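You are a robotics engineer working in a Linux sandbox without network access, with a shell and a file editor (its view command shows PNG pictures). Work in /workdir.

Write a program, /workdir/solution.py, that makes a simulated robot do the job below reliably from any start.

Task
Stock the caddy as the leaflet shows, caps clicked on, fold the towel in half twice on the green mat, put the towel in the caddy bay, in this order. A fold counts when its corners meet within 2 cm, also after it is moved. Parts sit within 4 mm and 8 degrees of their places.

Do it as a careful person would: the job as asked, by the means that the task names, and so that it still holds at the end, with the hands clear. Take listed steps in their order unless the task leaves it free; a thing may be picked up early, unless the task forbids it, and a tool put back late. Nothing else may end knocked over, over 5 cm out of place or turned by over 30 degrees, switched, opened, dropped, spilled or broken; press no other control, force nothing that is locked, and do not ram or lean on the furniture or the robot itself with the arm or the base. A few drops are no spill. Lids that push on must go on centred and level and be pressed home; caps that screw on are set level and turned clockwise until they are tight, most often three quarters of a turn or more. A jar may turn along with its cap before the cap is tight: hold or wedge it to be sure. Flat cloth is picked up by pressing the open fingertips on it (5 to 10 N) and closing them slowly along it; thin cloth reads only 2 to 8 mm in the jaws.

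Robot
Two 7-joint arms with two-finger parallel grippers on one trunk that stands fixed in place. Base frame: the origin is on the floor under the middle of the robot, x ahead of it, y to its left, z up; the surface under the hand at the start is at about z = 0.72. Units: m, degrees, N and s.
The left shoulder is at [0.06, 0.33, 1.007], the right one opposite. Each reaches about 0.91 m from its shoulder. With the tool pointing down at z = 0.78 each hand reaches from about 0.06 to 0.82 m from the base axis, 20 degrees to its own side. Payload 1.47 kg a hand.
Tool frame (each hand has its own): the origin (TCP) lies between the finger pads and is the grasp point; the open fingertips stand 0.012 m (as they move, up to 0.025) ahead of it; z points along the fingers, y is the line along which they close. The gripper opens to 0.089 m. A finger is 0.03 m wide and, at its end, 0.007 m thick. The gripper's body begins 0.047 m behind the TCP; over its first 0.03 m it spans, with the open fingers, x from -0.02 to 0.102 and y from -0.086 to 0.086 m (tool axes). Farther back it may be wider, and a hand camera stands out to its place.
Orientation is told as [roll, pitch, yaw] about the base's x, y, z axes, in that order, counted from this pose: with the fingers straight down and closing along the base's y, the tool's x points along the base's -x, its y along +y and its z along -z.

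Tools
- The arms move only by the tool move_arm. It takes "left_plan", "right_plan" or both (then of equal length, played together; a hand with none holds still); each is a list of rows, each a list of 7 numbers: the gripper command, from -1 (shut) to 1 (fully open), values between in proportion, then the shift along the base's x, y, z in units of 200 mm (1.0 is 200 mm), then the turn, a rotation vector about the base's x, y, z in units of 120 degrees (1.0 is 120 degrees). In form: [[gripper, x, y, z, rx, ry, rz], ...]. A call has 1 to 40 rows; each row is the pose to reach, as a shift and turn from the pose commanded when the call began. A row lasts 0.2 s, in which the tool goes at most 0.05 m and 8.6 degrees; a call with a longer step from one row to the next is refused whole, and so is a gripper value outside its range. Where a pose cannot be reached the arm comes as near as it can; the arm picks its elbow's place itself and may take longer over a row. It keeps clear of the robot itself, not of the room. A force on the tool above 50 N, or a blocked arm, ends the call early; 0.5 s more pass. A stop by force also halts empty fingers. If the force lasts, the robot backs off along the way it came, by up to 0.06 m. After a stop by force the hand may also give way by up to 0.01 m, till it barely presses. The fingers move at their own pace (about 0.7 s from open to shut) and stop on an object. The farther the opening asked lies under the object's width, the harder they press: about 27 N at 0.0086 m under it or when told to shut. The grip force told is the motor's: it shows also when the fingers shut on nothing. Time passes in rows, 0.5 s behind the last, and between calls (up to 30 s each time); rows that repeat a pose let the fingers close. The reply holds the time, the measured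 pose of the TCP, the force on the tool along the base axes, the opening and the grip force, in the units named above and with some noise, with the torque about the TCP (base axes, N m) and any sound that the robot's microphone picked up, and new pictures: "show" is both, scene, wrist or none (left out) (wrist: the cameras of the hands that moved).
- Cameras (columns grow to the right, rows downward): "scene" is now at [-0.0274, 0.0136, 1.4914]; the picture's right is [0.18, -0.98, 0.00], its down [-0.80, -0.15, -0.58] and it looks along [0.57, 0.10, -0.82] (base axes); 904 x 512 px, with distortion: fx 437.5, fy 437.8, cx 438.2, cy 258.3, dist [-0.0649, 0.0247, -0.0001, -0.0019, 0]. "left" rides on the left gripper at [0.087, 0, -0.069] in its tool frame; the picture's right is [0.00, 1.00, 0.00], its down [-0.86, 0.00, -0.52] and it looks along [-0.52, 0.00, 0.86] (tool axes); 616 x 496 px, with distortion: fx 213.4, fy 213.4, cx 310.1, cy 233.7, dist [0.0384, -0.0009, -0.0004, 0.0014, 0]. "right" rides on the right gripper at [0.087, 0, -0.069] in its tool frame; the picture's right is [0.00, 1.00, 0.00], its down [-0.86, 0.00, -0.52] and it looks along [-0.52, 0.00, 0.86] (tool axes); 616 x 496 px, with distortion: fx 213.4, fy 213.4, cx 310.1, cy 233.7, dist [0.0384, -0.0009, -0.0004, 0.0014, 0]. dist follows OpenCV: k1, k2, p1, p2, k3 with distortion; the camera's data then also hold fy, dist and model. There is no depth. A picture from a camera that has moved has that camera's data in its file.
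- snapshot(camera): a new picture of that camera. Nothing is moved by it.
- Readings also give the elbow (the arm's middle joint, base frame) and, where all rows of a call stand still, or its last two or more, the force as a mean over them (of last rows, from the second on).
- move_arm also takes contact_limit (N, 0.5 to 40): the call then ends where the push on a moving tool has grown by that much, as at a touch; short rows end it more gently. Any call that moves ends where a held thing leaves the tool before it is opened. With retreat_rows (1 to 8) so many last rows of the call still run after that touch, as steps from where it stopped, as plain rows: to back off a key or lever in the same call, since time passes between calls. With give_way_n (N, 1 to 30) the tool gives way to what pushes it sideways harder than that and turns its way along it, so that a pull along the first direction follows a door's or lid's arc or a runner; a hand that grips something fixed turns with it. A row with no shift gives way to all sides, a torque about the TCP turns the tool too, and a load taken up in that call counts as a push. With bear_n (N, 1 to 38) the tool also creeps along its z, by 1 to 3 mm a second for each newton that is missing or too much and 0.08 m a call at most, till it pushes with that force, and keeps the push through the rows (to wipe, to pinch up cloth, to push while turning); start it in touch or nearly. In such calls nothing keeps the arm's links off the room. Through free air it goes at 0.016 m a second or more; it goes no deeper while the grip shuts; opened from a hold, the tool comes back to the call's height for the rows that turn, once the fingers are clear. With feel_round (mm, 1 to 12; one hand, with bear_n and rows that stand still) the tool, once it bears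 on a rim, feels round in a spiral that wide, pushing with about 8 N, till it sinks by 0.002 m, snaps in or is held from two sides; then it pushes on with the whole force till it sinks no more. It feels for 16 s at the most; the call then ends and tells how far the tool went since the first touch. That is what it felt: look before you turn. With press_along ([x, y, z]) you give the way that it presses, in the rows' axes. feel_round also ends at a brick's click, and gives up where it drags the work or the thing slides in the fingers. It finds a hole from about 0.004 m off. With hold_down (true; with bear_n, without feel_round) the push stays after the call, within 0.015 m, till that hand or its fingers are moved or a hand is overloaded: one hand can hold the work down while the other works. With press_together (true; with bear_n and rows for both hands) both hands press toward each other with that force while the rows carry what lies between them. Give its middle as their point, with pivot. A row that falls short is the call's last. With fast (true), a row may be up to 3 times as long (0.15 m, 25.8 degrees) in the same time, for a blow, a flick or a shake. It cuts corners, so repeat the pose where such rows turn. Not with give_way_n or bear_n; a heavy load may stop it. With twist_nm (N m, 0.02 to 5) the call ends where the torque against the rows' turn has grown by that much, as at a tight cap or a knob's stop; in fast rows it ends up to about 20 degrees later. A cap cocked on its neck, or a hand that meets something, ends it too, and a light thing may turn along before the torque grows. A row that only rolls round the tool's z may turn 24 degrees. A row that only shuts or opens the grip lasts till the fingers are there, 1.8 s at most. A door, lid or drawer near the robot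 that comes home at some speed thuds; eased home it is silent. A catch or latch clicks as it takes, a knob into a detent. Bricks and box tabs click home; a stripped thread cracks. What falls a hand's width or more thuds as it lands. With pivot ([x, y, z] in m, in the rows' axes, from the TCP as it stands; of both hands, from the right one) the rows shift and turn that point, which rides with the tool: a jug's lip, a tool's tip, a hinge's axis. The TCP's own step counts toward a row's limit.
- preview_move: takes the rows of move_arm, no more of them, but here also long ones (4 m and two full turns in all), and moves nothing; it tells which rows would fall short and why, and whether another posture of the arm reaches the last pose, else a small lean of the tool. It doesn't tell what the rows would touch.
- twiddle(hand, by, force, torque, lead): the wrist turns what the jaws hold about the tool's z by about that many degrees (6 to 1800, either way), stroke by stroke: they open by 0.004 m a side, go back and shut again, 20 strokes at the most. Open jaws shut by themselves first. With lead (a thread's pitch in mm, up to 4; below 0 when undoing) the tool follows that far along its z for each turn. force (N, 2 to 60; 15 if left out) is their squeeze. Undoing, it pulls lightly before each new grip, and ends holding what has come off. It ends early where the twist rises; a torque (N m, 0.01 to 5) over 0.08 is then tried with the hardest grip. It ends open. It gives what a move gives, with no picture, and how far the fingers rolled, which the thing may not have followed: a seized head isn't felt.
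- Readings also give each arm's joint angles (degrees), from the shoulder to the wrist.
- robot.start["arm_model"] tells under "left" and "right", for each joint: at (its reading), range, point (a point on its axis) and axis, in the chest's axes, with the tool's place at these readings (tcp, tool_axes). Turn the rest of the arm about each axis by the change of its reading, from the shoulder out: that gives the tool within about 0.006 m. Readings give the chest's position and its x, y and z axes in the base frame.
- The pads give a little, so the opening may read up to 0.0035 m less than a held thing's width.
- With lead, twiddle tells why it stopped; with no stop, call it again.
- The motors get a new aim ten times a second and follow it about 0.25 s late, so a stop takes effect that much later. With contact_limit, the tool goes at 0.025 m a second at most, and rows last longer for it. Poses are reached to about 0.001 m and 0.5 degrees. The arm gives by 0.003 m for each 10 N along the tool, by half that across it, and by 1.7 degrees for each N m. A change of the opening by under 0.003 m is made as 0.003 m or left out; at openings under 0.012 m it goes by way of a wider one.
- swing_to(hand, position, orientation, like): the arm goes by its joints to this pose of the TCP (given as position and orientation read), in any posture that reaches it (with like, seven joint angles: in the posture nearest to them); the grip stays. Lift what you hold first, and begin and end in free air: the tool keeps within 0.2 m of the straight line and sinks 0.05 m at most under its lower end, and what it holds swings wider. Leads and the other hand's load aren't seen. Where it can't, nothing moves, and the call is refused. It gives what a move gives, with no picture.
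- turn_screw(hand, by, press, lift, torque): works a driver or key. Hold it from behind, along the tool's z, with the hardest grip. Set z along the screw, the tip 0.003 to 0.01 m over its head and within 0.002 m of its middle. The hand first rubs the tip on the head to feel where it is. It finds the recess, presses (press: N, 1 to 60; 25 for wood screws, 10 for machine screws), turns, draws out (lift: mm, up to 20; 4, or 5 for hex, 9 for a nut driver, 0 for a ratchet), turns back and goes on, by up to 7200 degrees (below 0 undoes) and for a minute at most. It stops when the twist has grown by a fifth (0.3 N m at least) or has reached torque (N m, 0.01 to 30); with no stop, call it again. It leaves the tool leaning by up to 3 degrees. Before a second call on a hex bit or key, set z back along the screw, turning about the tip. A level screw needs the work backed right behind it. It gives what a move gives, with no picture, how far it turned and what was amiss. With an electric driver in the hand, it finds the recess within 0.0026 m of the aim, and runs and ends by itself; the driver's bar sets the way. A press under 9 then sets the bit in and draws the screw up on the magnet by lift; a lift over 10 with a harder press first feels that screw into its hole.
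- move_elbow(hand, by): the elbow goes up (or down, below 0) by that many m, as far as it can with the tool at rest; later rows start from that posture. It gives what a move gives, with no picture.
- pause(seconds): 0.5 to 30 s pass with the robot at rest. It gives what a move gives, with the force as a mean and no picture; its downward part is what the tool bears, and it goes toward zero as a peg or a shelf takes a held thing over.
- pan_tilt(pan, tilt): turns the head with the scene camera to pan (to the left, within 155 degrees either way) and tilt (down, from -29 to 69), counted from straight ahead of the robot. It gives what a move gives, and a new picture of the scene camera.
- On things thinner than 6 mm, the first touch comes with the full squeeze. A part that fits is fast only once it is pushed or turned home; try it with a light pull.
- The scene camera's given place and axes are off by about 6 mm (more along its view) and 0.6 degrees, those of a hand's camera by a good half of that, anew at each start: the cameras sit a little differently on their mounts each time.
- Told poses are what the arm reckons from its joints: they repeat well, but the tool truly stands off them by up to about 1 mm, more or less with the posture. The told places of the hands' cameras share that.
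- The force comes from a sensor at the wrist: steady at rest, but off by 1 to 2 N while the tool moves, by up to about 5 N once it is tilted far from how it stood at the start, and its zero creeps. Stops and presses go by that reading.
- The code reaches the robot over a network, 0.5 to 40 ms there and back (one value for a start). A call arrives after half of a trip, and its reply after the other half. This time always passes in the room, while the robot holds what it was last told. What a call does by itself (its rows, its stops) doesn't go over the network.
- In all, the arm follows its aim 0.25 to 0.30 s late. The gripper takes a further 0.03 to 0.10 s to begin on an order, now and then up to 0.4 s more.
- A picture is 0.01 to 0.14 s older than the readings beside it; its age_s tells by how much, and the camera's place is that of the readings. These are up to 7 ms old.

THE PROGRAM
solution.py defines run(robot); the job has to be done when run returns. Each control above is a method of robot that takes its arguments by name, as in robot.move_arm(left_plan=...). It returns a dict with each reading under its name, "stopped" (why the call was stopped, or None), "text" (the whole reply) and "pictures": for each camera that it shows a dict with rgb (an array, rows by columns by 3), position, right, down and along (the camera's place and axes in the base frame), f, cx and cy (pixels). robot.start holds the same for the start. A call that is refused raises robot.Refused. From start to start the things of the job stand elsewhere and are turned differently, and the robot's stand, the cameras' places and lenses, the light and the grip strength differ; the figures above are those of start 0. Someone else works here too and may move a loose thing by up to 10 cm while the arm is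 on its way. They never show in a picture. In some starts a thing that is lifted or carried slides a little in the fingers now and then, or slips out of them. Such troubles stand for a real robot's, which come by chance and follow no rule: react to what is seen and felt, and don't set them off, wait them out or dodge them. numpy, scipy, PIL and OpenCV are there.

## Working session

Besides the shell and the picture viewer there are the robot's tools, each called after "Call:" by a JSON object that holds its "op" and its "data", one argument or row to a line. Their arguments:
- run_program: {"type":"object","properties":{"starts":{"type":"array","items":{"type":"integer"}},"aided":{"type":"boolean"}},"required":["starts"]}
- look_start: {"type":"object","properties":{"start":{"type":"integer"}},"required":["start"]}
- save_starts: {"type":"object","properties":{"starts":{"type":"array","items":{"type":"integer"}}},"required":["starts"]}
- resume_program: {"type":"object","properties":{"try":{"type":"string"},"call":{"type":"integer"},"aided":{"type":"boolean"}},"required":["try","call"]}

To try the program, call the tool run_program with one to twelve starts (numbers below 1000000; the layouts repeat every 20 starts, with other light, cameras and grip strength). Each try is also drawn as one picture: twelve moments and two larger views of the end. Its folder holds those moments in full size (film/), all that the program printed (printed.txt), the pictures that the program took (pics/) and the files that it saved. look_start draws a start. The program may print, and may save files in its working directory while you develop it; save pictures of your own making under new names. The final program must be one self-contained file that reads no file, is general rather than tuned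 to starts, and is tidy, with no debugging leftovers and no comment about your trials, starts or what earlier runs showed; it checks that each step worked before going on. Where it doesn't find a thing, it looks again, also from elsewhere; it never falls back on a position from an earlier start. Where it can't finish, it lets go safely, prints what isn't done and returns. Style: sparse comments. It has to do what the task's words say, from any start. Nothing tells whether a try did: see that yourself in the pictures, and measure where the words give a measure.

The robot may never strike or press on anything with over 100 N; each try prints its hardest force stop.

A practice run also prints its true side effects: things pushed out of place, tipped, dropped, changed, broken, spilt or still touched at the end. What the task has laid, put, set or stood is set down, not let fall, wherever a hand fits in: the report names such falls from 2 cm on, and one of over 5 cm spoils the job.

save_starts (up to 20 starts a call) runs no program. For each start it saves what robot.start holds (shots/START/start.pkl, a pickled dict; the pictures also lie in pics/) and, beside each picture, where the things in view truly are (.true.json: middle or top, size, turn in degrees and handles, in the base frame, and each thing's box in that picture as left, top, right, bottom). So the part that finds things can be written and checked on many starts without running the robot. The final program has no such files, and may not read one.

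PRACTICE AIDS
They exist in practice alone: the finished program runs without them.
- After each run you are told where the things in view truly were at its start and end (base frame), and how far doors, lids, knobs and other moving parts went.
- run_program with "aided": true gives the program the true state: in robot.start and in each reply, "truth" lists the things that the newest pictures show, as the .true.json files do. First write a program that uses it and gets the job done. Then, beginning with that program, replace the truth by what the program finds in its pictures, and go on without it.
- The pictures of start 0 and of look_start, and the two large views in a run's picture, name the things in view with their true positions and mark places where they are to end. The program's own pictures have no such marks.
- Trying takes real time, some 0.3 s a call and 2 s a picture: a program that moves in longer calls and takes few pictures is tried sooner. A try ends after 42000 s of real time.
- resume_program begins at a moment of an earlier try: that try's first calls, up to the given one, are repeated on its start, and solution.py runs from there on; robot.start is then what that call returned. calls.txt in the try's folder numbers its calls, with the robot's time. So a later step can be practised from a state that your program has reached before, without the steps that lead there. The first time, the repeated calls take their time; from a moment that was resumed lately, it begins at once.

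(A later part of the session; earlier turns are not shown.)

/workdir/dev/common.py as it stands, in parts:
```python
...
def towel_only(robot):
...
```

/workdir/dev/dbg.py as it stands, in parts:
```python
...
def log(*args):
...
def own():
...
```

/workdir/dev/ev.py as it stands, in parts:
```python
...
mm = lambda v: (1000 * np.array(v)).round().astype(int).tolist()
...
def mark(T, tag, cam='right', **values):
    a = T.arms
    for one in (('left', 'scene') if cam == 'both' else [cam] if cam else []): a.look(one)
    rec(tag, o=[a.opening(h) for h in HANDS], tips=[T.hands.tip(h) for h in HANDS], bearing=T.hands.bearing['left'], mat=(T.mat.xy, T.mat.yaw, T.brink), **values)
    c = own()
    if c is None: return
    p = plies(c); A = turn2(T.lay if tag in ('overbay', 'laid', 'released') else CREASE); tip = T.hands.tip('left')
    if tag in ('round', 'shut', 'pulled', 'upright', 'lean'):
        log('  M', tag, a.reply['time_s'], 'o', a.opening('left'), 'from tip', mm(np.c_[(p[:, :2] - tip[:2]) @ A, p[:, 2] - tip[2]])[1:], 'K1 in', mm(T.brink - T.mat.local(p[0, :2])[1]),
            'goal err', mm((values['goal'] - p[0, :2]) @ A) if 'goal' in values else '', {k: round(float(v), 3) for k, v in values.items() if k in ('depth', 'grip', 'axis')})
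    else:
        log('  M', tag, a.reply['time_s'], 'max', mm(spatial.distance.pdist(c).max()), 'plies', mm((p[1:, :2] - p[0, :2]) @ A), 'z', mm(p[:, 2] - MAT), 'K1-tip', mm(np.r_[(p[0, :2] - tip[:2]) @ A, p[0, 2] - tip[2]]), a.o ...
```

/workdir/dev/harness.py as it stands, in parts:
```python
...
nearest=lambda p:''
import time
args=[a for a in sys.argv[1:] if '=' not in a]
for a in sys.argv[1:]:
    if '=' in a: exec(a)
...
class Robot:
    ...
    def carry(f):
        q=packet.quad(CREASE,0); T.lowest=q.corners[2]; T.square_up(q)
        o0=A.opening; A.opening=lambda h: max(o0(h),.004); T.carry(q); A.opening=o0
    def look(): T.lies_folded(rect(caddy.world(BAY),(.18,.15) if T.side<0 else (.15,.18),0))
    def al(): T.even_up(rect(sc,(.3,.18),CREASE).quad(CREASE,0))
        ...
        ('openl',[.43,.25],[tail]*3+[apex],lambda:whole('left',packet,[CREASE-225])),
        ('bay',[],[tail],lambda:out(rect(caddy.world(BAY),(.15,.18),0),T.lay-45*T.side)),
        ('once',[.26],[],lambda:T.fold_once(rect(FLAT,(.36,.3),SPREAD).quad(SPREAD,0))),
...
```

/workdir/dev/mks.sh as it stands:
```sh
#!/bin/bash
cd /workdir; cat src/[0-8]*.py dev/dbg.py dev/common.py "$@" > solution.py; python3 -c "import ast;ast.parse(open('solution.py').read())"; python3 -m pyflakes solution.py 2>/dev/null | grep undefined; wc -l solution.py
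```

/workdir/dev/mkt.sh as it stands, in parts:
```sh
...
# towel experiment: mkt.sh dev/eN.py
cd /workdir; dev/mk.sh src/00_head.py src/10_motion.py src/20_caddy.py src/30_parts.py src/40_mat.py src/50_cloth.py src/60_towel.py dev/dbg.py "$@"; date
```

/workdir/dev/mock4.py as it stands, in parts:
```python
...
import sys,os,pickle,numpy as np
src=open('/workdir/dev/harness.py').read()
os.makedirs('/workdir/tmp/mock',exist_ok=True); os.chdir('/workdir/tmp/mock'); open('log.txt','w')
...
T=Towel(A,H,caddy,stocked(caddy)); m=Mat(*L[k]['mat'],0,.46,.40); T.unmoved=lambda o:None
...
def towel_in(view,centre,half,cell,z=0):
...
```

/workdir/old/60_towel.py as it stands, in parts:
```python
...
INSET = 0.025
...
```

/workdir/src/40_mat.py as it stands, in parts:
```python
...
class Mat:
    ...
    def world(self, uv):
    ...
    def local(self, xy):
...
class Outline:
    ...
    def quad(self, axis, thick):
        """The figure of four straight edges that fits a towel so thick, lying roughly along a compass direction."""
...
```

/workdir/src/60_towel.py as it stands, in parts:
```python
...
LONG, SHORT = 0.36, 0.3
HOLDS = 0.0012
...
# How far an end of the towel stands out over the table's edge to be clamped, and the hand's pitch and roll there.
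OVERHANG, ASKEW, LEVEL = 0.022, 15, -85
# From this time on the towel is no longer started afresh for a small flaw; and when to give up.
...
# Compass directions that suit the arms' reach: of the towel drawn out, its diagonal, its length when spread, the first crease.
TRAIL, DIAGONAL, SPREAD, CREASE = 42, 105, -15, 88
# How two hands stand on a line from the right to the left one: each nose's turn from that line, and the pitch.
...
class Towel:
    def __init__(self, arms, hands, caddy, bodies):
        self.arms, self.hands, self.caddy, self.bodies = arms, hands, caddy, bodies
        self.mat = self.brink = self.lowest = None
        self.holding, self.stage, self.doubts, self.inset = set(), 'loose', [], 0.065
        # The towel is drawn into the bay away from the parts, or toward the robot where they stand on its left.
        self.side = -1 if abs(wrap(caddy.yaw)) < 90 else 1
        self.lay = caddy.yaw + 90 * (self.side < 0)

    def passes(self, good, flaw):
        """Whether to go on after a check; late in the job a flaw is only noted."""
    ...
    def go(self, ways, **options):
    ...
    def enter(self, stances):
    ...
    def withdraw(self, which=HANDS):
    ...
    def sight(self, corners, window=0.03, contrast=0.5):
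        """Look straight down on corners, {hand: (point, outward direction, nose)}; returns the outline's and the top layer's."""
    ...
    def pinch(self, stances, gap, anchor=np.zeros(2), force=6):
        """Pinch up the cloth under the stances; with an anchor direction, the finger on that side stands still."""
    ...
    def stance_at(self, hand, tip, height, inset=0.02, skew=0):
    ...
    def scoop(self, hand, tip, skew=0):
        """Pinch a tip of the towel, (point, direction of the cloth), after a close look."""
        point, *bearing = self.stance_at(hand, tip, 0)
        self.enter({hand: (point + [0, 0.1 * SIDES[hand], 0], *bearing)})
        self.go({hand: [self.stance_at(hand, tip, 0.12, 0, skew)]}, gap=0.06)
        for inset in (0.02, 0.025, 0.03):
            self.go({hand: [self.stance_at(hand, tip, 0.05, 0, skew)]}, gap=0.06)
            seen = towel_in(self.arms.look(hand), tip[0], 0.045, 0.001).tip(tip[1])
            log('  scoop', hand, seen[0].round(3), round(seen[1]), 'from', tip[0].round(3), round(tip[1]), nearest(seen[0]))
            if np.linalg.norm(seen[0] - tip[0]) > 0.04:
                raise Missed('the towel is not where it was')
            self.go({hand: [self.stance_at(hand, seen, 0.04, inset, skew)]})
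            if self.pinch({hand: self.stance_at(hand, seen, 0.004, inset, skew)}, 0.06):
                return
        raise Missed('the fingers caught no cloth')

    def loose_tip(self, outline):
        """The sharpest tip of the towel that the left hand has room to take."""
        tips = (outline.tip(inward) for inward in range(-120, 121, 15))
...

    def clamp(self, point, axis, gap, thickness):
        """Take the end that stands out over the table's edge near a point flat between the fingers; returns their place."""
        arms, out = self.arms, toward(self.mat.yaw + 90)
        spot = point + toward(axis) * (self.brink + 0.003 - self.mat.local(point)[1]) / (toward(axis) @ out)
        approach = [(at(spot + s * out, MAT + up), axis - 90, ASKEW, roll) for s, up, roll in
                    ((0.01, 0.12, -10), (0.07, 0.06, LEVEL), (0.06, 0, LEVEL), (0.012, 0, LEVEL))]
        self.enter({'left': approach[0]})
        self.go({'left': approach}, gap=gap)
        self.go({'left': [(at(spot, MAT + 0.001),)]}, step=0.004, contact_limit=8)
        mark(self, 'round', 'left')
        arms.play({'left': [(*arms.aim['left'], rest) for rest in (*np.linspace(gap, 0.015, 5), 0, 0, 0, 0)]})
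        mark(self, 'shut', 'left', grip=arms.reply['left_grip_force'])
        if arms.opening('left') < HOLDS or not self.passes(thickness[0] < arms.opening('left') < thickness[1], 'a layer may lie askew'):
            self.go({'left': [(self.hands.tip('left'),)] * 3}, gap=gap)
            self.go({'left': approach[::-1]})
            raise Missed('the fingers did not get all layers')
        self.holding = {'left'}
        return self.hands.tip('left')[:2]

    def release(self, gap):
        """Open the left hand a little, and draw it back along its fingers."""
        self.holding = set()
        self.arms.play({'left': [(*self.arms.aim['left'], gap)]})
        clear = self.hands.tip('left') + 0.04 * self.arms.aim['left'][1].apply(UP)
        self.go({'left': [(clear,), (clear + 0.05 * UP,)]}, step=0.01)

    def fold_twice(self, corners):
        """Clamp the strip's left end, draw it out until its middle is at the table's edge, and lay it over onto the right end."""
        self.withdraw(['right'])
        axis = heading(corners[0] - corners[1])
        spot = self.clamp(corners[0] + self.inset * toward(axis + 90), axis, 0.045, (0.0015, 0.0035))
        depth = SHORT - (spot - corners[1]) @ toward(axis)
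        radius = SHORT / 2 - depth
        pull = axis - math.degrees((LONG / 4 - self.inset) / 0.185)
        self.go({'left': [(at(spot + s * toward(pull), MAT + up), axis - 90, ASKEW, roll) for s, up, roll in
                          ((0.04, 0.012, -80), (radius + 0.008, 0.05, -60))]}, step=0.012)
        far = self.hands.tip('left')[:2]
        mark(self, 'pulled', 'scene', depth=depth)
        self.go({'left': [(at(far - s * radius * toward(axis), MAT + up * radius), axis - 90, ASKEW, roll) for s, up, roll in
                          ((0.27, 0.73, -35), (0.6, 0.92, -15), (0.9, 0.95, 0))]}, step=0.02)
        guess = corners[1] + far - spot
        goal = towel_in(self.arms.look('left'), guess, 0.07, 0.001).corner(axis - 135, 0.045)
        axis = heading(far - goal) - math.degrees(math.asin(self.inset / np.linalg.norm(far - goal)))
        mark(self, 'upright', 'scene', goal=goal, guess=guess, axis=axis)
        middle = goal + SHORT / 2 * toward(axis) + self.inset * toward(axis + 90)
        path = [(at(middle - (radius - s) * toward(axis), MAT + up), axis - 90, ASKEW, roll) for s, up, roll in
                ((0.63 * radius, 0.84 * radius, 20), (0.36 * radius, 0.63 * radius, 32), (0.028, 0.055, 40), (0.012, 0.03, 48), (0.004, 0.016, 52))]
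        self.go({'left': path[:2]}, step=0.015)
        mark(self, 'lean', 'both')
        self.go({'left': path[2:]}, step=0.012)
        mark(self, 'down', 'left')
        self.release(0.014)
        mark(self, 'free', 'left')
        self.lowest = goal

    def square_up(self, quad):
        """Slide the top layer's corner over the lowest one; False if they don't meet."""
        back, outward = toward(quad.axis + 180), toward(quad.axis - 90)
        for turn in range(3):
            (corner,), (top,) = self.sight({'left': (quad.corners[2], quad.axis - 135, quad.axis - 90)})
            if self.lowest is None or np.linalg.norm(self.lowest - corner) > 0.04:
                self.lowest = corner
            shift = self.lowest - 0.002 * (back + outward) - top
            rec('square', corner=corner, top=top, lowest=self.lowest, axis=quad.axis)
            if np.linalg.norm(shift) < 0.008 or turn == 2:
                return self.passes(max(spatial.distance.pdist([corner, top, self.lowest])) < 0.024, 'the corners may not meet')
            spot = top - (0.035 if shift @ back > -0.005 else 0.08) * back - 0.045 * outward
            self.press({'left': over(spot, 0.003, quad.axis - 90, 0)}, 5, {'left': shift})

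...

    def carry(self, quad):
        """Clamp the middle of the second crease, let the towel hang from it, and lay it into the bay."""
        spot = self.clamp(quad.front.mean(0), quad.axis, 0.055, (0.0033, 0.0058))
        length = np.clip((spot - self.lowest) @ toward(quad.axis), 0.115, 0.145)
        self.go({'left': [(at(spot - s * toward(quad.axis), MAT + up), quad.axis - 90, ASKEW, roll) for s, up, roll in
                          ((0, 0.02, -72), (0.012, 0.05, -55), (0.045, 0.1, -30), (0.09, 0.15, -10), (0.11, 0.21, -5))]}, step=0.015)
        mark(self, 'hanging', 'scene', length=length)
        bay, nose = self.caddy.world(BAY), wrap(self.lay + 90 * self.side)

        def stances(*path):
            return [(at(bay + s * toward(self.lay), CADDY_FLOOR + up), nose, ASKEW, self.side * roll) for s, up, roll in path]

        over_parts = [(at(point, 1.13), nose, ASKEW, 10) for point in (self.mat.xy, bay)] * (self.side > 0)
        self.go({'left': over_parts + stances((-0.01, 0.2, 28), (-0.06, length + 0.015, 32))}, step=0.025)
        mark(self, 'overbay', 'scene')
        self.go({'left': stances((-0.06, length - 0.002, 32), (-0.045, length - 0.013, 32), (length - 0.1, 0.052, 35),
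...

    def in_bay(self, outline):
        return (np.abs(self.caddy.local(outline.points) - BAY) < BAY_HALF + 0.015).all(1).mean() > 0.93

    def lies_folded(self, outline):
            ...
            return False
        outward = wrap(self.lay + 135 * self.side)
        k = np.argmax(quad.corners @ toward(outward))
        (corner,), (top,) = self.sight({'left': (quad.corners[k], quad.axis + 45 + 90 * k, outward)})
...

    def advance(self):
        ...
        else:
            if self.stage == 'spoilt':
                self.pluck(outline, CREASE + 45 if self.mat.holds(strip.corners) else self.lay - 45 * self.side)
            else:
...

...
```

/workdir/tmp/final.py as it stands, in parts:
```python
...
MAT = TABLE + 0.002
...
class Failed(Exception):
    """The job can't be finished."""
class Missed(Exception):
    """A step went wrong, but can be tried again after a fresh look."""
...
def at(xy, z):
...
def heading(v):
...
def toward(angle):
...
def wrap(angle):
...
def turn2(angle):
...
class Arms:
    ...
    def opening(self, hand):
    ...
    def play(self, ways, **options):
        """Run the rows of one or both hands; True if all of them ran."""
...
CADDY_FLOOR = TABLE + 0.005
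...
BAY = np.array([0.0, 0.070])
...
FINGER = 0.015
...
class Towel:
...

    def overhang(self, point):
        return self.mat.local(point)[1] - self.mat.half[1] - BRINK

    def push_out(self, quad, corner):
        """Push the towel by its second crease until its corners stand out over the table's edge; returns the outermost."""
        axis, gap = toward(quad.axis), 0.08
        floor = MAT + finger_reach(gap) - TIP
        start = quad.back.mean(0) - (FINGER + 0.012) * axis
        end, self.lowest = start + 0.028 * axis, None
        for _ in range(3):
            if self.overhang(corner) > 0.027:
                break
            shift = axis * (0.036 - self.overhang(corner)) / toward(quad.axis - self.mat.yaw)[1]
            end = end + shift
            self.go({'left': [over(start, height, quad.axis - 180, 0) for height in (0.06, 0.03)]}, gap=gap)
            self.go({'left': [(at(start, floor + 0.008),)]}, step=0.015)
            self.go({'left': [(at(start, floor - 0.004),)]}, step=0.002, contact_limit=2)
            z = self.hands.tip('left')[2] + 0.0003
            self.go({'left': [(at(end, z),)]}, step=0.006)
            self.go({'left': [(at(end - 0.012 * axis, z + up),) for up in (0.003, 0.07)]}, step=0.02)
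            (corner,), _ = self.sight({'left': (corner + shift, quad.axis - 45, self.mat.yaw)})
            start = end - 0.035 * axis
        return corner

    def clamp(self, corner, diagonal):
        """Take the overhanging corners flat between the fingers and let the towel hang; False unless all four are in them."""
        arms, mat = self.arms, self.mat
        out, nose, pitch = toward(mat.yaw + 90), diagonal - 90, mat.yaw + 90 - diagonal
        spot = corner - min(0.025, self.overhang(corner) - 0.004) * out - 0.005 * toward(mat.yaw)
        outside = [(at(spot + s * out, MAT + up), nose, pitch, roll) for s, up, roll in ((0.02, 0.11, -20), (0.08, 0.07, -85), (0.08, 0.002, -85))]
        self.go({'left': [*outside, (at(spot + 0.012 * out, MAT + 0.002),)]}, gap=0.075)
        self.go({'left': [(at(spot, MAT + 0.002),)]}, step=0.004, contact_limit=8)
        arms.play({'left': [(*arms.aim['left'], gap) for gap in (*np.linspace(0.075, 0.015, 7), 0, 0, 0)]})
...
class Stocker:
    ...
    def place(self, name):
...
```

View /workdir/tmp/a.png

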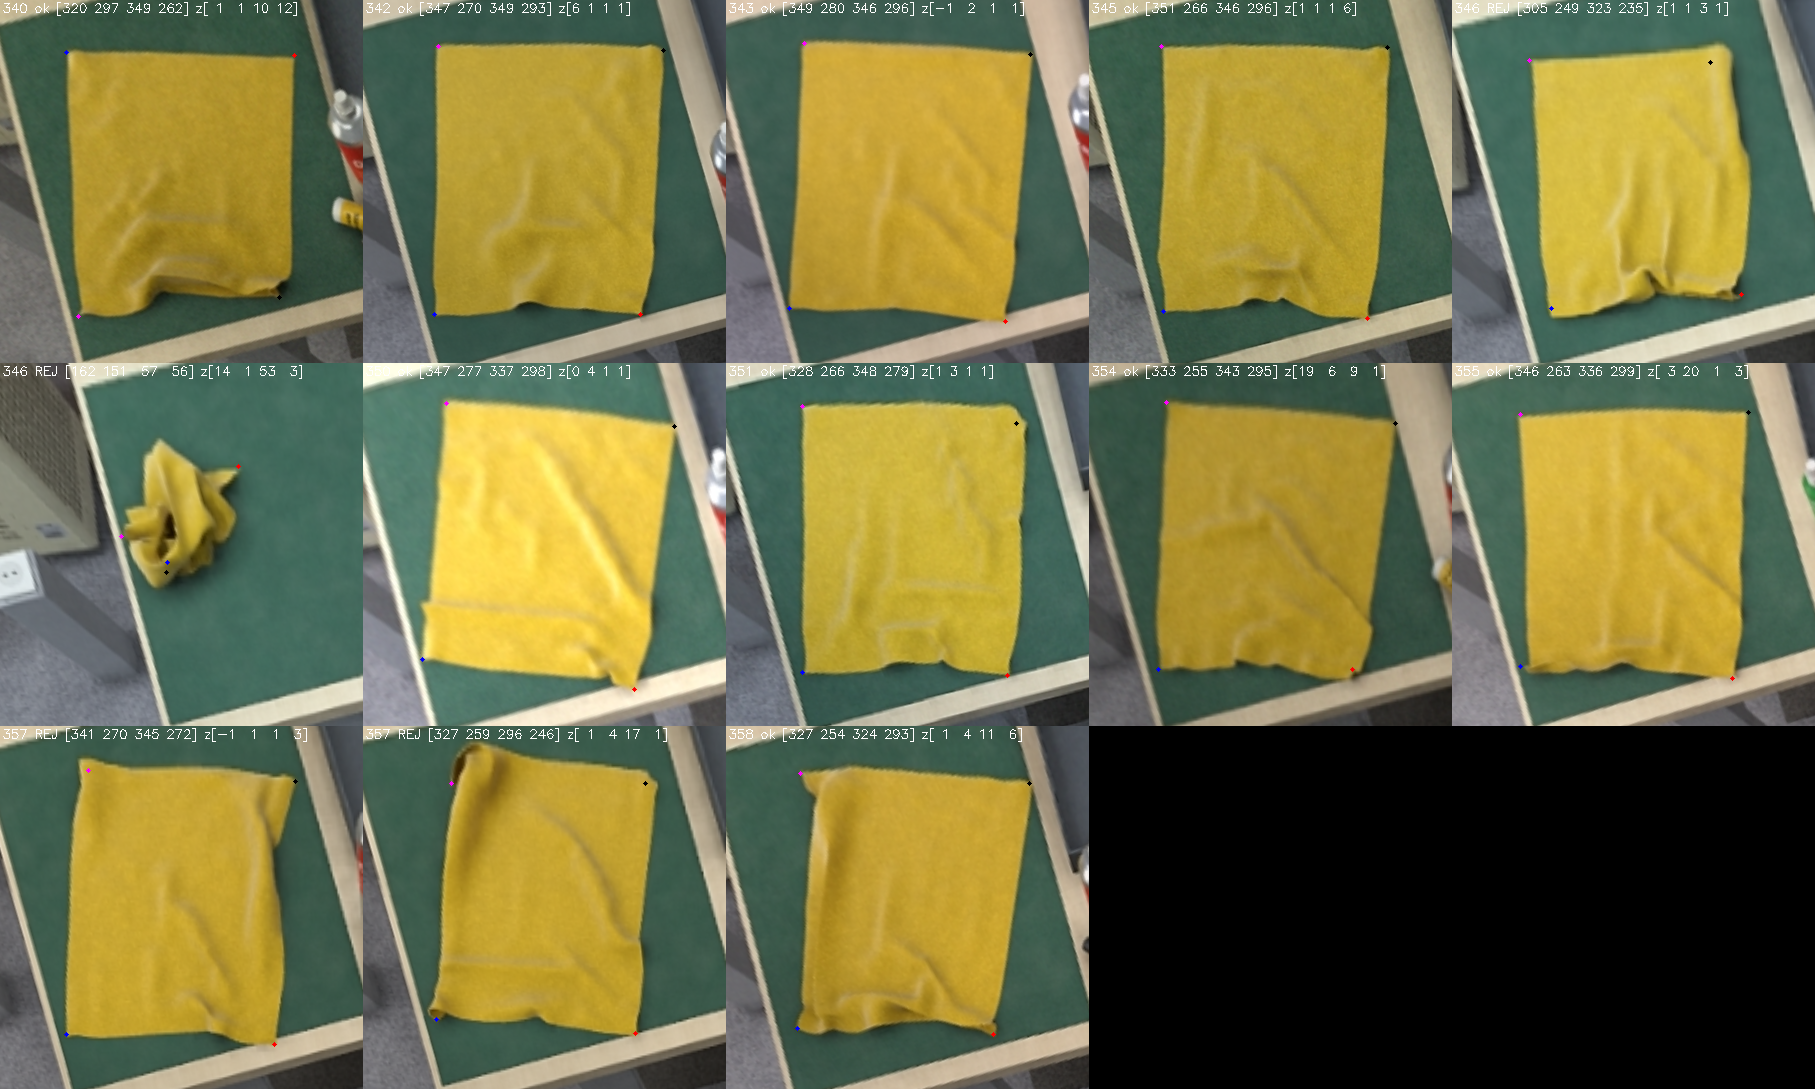

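```bash
cd /workdir && cp src/60_towel.py old/60_towel_v15.py && python3 - <<'E'
p='src/60_towel.py'; s=open(p).read()
def rep(a,b,n=1):
    global s
    assert s.count(a)==n,(a,s.count(a)); s=s.replace(a,b)
def cut(a,b,new):
    global s
    i=s.index(a); j=s.index(b,i); s=s[:i]+new+s[j:]
rep('0.022, 15, -85','0.015, 8, -85')
rep('42, 105, -15, 88','42, 105, -15, 86')
cut('''            self.go({hand: [self.stance_at(hand, tip, 0.05, 0, skew)]}, gap=0.06)
''','''                return
        raise Missed('the fingers caught no cloth')

    def loose_tip''','''            for _ in range(3):
                self.go({hand: [self.stance_at(hand, tip, 0.05, 0, skew)]}, gap=0.06)
                guess, tip = tip[0], towel_in(self.arms.look(hand), tip[0], 0.045, 0.001).tip(tip[1])
                log('  scoop', hand, tip[0].round(3), round(tip[1]), 'from', guess.round(3), nearest(tip[0]))
                if np.linalg.norm(tip[0] - guess) < 0.035:
                    break
            self.go({hand: [self.stance_at(hand, tip, 0.04, inset, skew)]})
            if self.pinch({hand: self.stance_at(hand, tip, 0.004, inset, skew)}, 0.06):
''')
cut('''    def clamp(self''','''    def release''','''    def overhang(self, point):
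        return self.mat.local(point)[1] - self.brink

    def clamp(self, point, axis, gap, thickness, askew=ASKEW):
        """Take what stands out over the table's edge at a point flat between the fingers; returns their place."""
        arms, out = self.arms, toward(self.mat.yaw + 90)
        clear = 0.0025 + FINGER * (toward(askew)[1] - toward(ASKEW)[1])
        spot = point - toward(axis) * (self.overhang(point) - clear) / (toward(axis) @ out)
        approach = [(at(spot + s * out, MAT + up), axis - 90, self.mat.yaw + askew + 90 - axis, roll) for s, up, roll in
                    ((0.01, 0.12, -10), (0.07, 0.06, LEVEL), (0.05, 0, LEVEL), (0.012, 0, LEVEL))]
        self.enter({'left': approach[0]})
        self.go({'left': approach[2 * (self.hands.bearing['left'][2] == LEVEL):]}, gap=gap)
        self.go({'left': [(at(spot, MAT + 0.001),)]}, step=0.004, contact_limit=8)
        mark(self, 'round', 'left')
        arms.play({'left': [(*arms.aim['left'], rest) for rest in (*np.linspace(gap, 0.015, 5), 0, 0, 0, 0)]})
        arms.play({'left': [(*arms.aim['left'], 0)] * 2})
        mark(self, 'shut', 'left', grip=arms.reply['left_grip_force'])
        if arms.opening('left') < HOLDS or not self.passes(thickness[0] < arms.opening('left') < thickness[1], 'a layer may lie askew'):
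            self.go({'left': [(self.hands.tip('left'),)] * 3}, gap=gap)
            self.go({'left': approach[::-1]})
            raise Missed('the fingers did not get all layers')
        self.holding = {'left'}
        return self.hands.tip('left')[:2]

    def sweep(self, origin, direction, path, step):
        """Lead the left hand through (distance from an origin in a compass direction, height over the mat, roll)."""
        pitch = self.hands.bearing['left'][1]
        nose = self.hands.bearing['left'][0]
        nose += (direction - nose) % 180 - 90
        self.go({'left': [(at(origin + s * toward(direction), MAT + up), nose, pitch, roll) for s, up, roll in path]}, step=step)

''')
cut('''    def fold_twice''','''    def square_up''','''    def draw_out(self, corners, axis):
        """Draw the strip out until there is enough of its free corner to clamp; returns the corners' new places."""
        lack = 0.023 - self.overhang(corners[0] + self.inset * toward(axis + 90))
        if lack < 0.005:
            return corners
        spot = self.clamp(corners[0] + 0.115 * toward(axis + 90), axis, 0.04, (0.0015, 0.0035))
        shift = lack * toward(axis + 9)
        self.go({'left': [(at(spot + shift, MAT + 0.002),)]}, step=0.005)
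        mark(self, 'drawn', 'left', lack=lack)
        self.holding = set()
        self.arms.play({'left': [(*self.arms.aim['left'], 0.04)]})
        self.go({'left': [(at(spot + shift + 0.03 * toward(axis), MAT),)]}, step=0.015)
        return corners + shift

    def fold_twice(self, corners):
        """Clamp the strip's left end, draw it out until its middle is at the table's edge, and lay it over onto the right end."""
        self.withdraw(['right'])
        axis = heading(corners[0] - corners[1])
        corners = self.draw_out(corners, axis)
        spot = self.clamp(corners[0] + self.inset * toward(axis + 90), axis, 0.045, (0.0015, 0.0035))
        depth = SHORT - (spot - corners[1]) @ toward(axis)
        radius = SHORT / 2 - depth
        far = spot + (radius + 0.011) * toward(axis - math.degrees((LONG / 4 - self.inset) / 0.185))
        self.go({'left': [(at(spot + 0.3 * (far - spot), MAT + 0.012),), (at(far, MAT + 0.05), *self.hands.bearing['left'][:2], -60)]}, step=0.012)
        mark(self, 'pulled', 'scene', depth=depth)
        self.sweep(far, axis, ((-0.27 * radius, 0.73 * radius, -35), (-0.6 * radius, 0.92 * radius, -15), (-0.9 * radius, 0.95 * radius, 0)), 0.02)
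        guess = corners[1] + far - spot
        goal = towel_in(self.arms.look('left'), guess, 0.07, 0.001).corner(axis - 135, 0.045)
        axis = heading(far - goal) - math.degrees(math.asin(self.inset / np.linalg.norm(far - goal)))
        mark(self, 'upright', 'scene', goal=goal, guess=guess, axis=axis)
        end = goal + depth * toward(axis) + self.inset * toward(axis + 90)
        self.sweep(end, axis, ((0.63 * radius, 0.84 * radius, 20), (0.36 * radius, 0.63 * radius, 32)), 0.015)
        mark(self, 'lean', 'both')
        self.sweep(end, axis, ((0.028, 0.055, 40), (0.012, 0.03, 48), (0.004, 0.016, 52)), 0.012)
        mark(self, 'down', 'left')
        self.release(0.014)
        mark(self, 'free', 'left')
        self.lowest = goal

''')
rep("if np.linalg.norm(shift) < 0.008 or turn == 2:","if np.linalg.norm(shift) < 0.012 or turn == 2:")
cut('''    def carry(self''','''    def in_bay''','''    def lift_packet(self, quad, askew):
        """Clamp the middle of the second crease and let the towel hang; returns how far below and beside the fingers its corners lay."""
        spot = self.clamp(quad.front.mean(0), quad.axis, 0.05, (0.0033, 0.0058), askew)
        self.sweep(spot, quad.axis, ((0, 0.02, -72), (-0.012, 0.05, -55), (-0.045, 0.1, -30), (-0.08, 0.145, -10), (-0.09, 0.17, 0)), 0.015)
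        mark(self, 'hanging', 'scene')
        return np.clip((spot - self.lowest) @ turn2(quad.axis) - [0.004, 0], (0.115, 0.07), (0.145, 0.1))

    def carry(self, quad):
        """Draw the hanging towel over the bay's wall, so that it trails smoothly, and lay it down."""
        self.lift_packet(quad, 16)
        bay, self.outward = self.caddy.world(BAY), self.lay + 135
        self.sweep(bay, self.lay, ((-0.26, 0.17, 0), (-0.25, 0.145, 5)), 0.025)
        self.sweep(bay, self.lay, ((-0.23, 0.125, 10), (-0.19, 0.105, 20), (-0.13, 0.103, 20)), 0.015)
        mark(self, 'trailing', 'scene')
        self.sweep(bay, self.lay, ((-0.06, 0.103, 15), (0.022, 0.103, 0)), 0.015)
        mark(self, 'overbay', 'scene')
        self.sweep(bay, self.lay, ((0.045, 0.06, -5), (0.052, 0.022, -8)), 0.012)
        mark(self, 'laid', 'left')
        self.release(0.014)
        mark(self, 'released', 'left')

''')
rep("        self.lay = caddy.yaw + 90 * (self.side < 0)\n","        self.lay = self.outward = caddy.yaw - 90\n")
rep("        outward = wrap(self.lay + 135 * self.side)\n","        outward = self.outward\n")
rep("self.lay - 45 * self.side","self.outward + 180")
rep("'loose', [], 0.065","'loose', [], 0.04")
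open(p,'w').write(s)
E
cat > dev/e55.py <<'E'

UNTIL = 290
_opp = Towel.opposite_corners
def _opposite(self):
    if self.arms.reply['time_s'] > UNTIL: raise Failed('time')
    return _opp(self)
Towel.opposite_corners = _opposite
_adv2 = Towel.advance
def _advance2(self):
    if self.arms.reply['time_s'] > UNTIL + 400 or self.stage == 'spoilt': raise Failed('time')
    return _adv2(self)
Towel.advance = _advance2
def _lenient(self, good, flaw):
    if not good: log('   FLAW', flaw)
    return True
Towel.passes = _lenient
_twice = Towel.fold_twice
def _twice2(self, corners):
    self.inset = (0.035, 0.045)[int(self.arms.robot.start['pictures']['scene']['cx'] * 10) % 2]
    log('   INSET', self.inset)
    return _twice(self, corners)
Towel.fold_twice = _twice2

_carry = Towel.carry
def carry_c(self, quad):
    length, beside = self.lift_packet(quad, ASKEW)
    axis = self.mat.yaw + 120
    corner = self.mat.world([-0.07, self.brink + 0.027])
    end = corner - length * toward(axis) - beside * toward(axis - 90)
    self.sweep(end, axis, ((length + 0.04, 0.17, 0), (length + 0.035, 0.145, 0)), 0.025)
    self.sweep(end, axis, ((length + 0.015, 0.122, 10), (length - 0.03, 0.098, 22)), 0.012)
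    mark(self, 'trailing', 'scene')
    self.sweep(end, axis, ((0.045, 0.062, 38), (0.014, 0.03, 48), (0.002, 0.016, 52)), 0.012)
    mark(self, 'flipped', 'left')
    self.release(0.016)
    (corner,), (top,) = self.sight({'left': (corner, axis - 45, self.mat.yaw)})
    mark(self, 'turned', None, over=self.overhang(corner))
    log('   FLAW-no overhang', round(self.overhang(corner), 4), mm([self.overhang(q[:2]) for q in own()]))
    diagonal = axis - 50
    spot = self.clamp(corner, diagonal, 0.06, (0.0035, 0.0056), 3)
    mark(self, 'kclamp', None)
    self.sweep(spot, diagonal, ((0, 0.02, -72), (-0.005, 0.045, -55), (-0.03, 0.1, -25), (-0.08, 0.18, -5), (-0.12, 0.28, 0)), 0.022)
    lay = self.outward = (self.caddy.yaw + 90) % 180 - 90 + (40 if self.side > 0 else -130)
    bay, nose, pitch = self.caddy.world(BAY), lay - 90 * self.side, self.hands.bearing['left'][1]
    def stances(*path):
        return [(at(bay + s * toward(lay), CADDY_FLOOR + up), nose, pitch, -self.side * roll) for s, up, roll in path]
    round_parts = [(at(self.caddy.world([0.23, v]), MAT + 0.28), nose) for v in (-0.2, 0)] * (self.side > 0)
    self.go({'left': round_parts + stances((-0.115, 0.28, 0))}, step=0.03)
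    mark(self, 'overbay', 'scene')
    self.go({'left': stances((-0.12, 0.22, 0), (-0.11, 0.195, 0), (-0.05, 0.145, 5), (0, 0.095, 12), (0.047, 0.05, 20),
                             (0.071, 0.03, 20), (0.079, 0.02, 20))}, step=0.014)
    mark(self, 'laid', 'left')
    self.holding = set()
    self.arms.play({'left': [(*self.arms.aim['left'], 0.02)]})
    self.go({'left': stances((0.088, 0.034, 15), (0.096, 0.06, 15), (0.096, 0.1, 15))}, step=0.012)
    mark(self, 'released', 'left')
def _either(self, quad):
    k = (round(self.mat.xy[0] * 20), round(self.mat.xy[1] * 20))
    c = self.side > 0 or k in ((11, 7), (13, 3), (13, 6), (11, 4), (11, 2))
    log('   INSET carry', 'C' if c else 'D')
    return (carry_c if c else _carry)(self, quad)
Towel.carry = _either

def run(robot):
    towel_only(robot)
E
python3 - <<'E'
p='/workdir/dev/ev.py'; s=open(p).read()
s=s.replace("turn2(T.lay if tag in ('overbay', 'laid', 'released') else CREASE)","turn2(T.hands.bearing['left'][0] + 90)").replace("('round', 'shut', 'pulled', 'upright', 'lean')","('round', 'shut', 'drawn', 'pulled', 'upright', 'lean')").replace("('depth', 'grip', 'axis')","('depth', 'grip', 'axis', 'lack')")
open(p,'w').write(s)
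p='/workdir/dev/harness.py'; s=open(p).read()
s=s.replace("T.lay-45*T.side","T.outward+180").replace("(.18,.15) if T.side<0 else (.15,.18)","(.18,.15)")
s=s.replace("T.carry(q); A.opening=o0","(carry_c if globals().get('C') else Towel.carry)(T,q); A.opening=o0")
s=s.replace("import time\n","import time\n_e=open('/workdir/dev/e55.py').read(); exec(_e[_e.index('def carry_c'):_e.index('def _either')]); mm=lambda v:0; own=lambda:[]\n")
open(p,'w').write(s)
E
dev/mks.sh dev/ev.py dev/e55.py; for k in 2 9 0; do python3 dev/mock4.py $k | tail -4; done; cd dev; python3 harness.py "STEPS='twice,carry,look'" 2 4 14 15 | cut -c1-200;  python3 harness.py "STEPS='feel,twice,carry,look'" C=1 0 6 9 10 17 | cut -c1-200
```

```text
2271 solution.py
STEP 176.5 strip
STEP 243.30000000000007 packet
STEP 278.0000000000001 packet

STEP 222.3 packet
STEP 282.50000000000006 packet
   BAY 287.20000000000005 plies [[0, -10], [0, -10], [10, 0]] z [1, 3, 3, 2] max 14 seen top [-542, -218] corner [-542,

   !! 163.9 [''] [[31, -6, -3, 121, 0, 65, -151], [80, -31, -48, 124, -23, 79, -139]]
STEP 176.9 strip
STEP 233.20000000000005 packet

 2 twice   t 37 table   11 hand  558 arm  523 part  328 caddy  163 j7  73 j4  58 ik   0 j6  70 tiltl  85 tiltr   0 table@l[-3, 7, 3]
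      ease (0, 0) (0, [-3, 8, 5])
 2 look    t  9 table   69 hand  444 arm  523 part   46 caddy   20 j7  56 j4  56 ik   0 j6  40 tiltl  27 tiltr   0 caddy@l[16,-34,5]
 2 carry   t 35 table   44 hand  365 arm  487 part   28 caddy   29 j7  76 j4  61 ik   0 j6  68 tiltl  85 tiltr   0 part@l[8,-40,2] caddy@l[8,-40,2]
      ease (0, 0) (0, [8, -39, 8])
 4 twice   t 37 table   11 hand  620 arm  523 part  319 caddy  152 j7  65 j4  43 ik   0 j6  80 tiltl  85 tiltr   0 table@l[-3, 7, 3]
      ease (13, [-1, 37, 6]) (0, [-3, 8, 5])
 4 look    t  9 table   64 hand  527 arm  523 part   53 caddy   22 j7  64 j4  53 ik   0 j6  40 tiltl  34 tiltr   0 caddy@l[19,-32,5]
 4 carry   t 35 table   44 hand  458 arm  523 part   28 caddy   29 j7  71 j4  58 ik   0 j6  75 tiltl  85 tiltr   0 part@l[10,-39,2] caddy@l[10,-39,2]
      ease (0, 0) (0, [9, -38, 8])
14 twice   t 37 table   11 hand  493 arm  523 part  368 caddy  194 j7  73 j4  68 ik   0 j6  62 tiltl  85 tiltr   0 table@l[-3, 7, 3]
      ease (0, 0) (0, [-3, 8, 5])
14 look    t  9 table   48 hand  380 arm  521 part  109 caddy  109 j7  50 j4  35 ik   3 j6  40 tiltl  55 tiltr   0 ik@l[14, -37, 10]
14 carry   t 35 table   28 hand  311 arm  451 part   49 caddy   38 j7  75 j4  28 ik   2 j6  60 tiltl  85 tiltr   0 table@l[7, -43, 4] ik@l[7, -43, 4]
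      ease (28, [7, -44, 8]) (28, [7, -44, 8])
15 twice   t 37 table   11 hand  607 arm  523 part  329 caddy  164 j7  71 j4  42 ik   0 j6  78 tiltl  85 tiltr   0 table@l[-3, 7, 3]
      ease (5, [-2, 36, 6]) (0, [-3, 8, 5])
15 look    t  9 table   80 hand  391 arm  522 part   66 caddy   16 j7  56 j4  66 ik   0 j6  42 tiltl   0 tiltr   0 caddy@l[1,-34,5]
15 carry   t 35 table   44 hand  409 arm  511 part   28 caddy   29 j7  75 j4  70 ik   0 j6  74 tiltl  85 tiltr   0 part@l[9,-41,2] caddy@l[9,-41,2]
      ease (0, 0) (0, [8, -40, 8])
 0 twice   t 37 table   11 hand  655 arm  523 part  297 caddy  134 j7  71 j4  36 ik   0 j6  89 tiltl  85 tiltr   0 table@l[-3, 7, 3]
      ease (15, [-1, 37, 6]) (0, [-3, 8, 5])
 0 look    t  9 table   80 hand  454 arm  523 part   66 caddy   16 j7  61 j4  86 ik   0 j6  40 tiltl   0 tiltr   0 caddy@l[-1,-31,5]
 0 feel    t 16 table  271 hand  959 arm  523 part  459 caddy  420 j7  63 j4  47 ik   0 j6  79 tiltl  85 tiltr   0
 0 carry   t 58 table   11 hand  412 arm  504 part   13 caddy   10 j7  82 j4  34 ik   0 j6  88 tiltl  85 tiltr   0 table@l[-8, 6, 3] part@l[2,-39,6] caddy@l[3,-39,3]
      ease (1, [-8, 24, 0]) (0, [2, -38, 5])
 6 twice   t 37 table   11 hand  500 arm  523 part  312 caddy  151 j7  69 j4  57 ik   0 j6  63 tiltl  85 tiltr   0 table@l[-3, 7, 3]
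      ease (0, 0) (0, [-3, 8, 5])
 6 look    t  9 table   49 hand  432 arm  523 part  107 caddy  110 j7  52 j4  38 ik   3 j6  40 tiltl  54 tiltr   0 ik@l[13, -31, 10]
 6 feel    t 16 table  271 hand  815 arm  523 part  435 caddy  432 j7  66 j4  83 ik   0 j6  58 tiltl  85 tiltr   0
 6 carry   t 58 table   11 hand  296 arm  436 part   16 caddy   11 j7  69 j4  43 ik   0 j6  69 tiltl  85 tiltr   0 table@l[-8, 6, 3] part@l[1,-41,6] caddy@l[2,-40,2]
      ease (20, [13, -23, 31]) (16, [2, -39, 5])
 9 twice   t 37 table   11 hand  568 arm  523 part  151 caddy  164 j7  72 j4  53 ik   0 j6  72 tiltl  85 tiltr   0 table@l[-3, 7, 3]
      ease (0, 0) (0, [-3, 8, 5])
 9 look    t  9 table   55 hand  364 arm  492 part  -32 caddy   22 j7 130 j4  41 ik   0 j6  40 tiltl  46 tiltr   0 part@l[15,-51,5] caddy@l[15,-51,5]
 9 feel    t 16 table  271 hand  901 arm  523 part  472 caddy  381 j7  70 j4  81 ik   0 j6  65 tiltl  85 tiltr   0
 9 carry   t 60 table   11 hand  222 arm  359 part   -5 caddy    9 j7  79 j4  50 ik   0 j6  78 tiltl  85 tiltr   0 table@l[-8, 6, 3] part@l[13,-45,2] caddy@l[13,-45,2]
      ease (11, [13, -44, 4]) (10, [12, -44, 5])
10 twice   t 37 table   11 hand  637 arm  523 part  315 caddy  149 j7  60 j4  43 ik   0 j6  77 tiltl  85 tiltr   0 table@l[-3, 7, 3]
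      ease (20, [-1, 37, 6]) (0, [-3, 8, 5])
10 look    t  9 table   58 hand  550 arm  523 part   65 caddy   24 j7  65 j4  47 ik   0 j6  40 tiltl  42 tiltr   0 caddy@l[18,-32,5]
10 feel    t 16 table  271 hand  959 arm  523 part  500 caddy  437 j7  55 j4  46 ik   0 j6  73 tiltl  85 tiltr   0
10 carry   t 58 table   11 hand  411 arm  512 part   13 caddy   10 j7  72 j4  45 ik   0 j6  75 tiltl  85 tiltr   0 table@l[-8, 6, 3] part@l[3,-41,6] caddy@l[4,-40,3]
      ease (13, [16, -24, 31]) (0, [4, -39, 5])
17 twice   t 37 table   11 hand  415 arm  479 part  315 caddy  150 j7  82 j4  97 ik   0 j6  55 tiltl  85 tiltr   0 table@l[-3, 7, 3]
      ease (0, 0) (0, [-3, 8, 5])
17 look    t  9 table   56 hand  346 arm  506 part   89 caddy   21 j7  49 j4  43 ik   0 j6  40 tiltl  45 tiltr   0 caddy@l[17,-32,5]
17 feel    t 16 table  271 hand  744 arm  523 part  354 caddy  360 j7  80 j4 110 ik   0 j6  52 tiltl  85 tiltr   0
17 carry   t 58 table   11 hand  210 arm  348 part   15 caddy   13 j7  79 j4  49 ik   0 j6  60 tiltl  85 tiltr   0 table@l[-8, 6, 3] part@l[2,-41,6] caddy@l[3,-40,3]
      ease (11, [15, -24, 31]) (11, [3, -39, 5])
```

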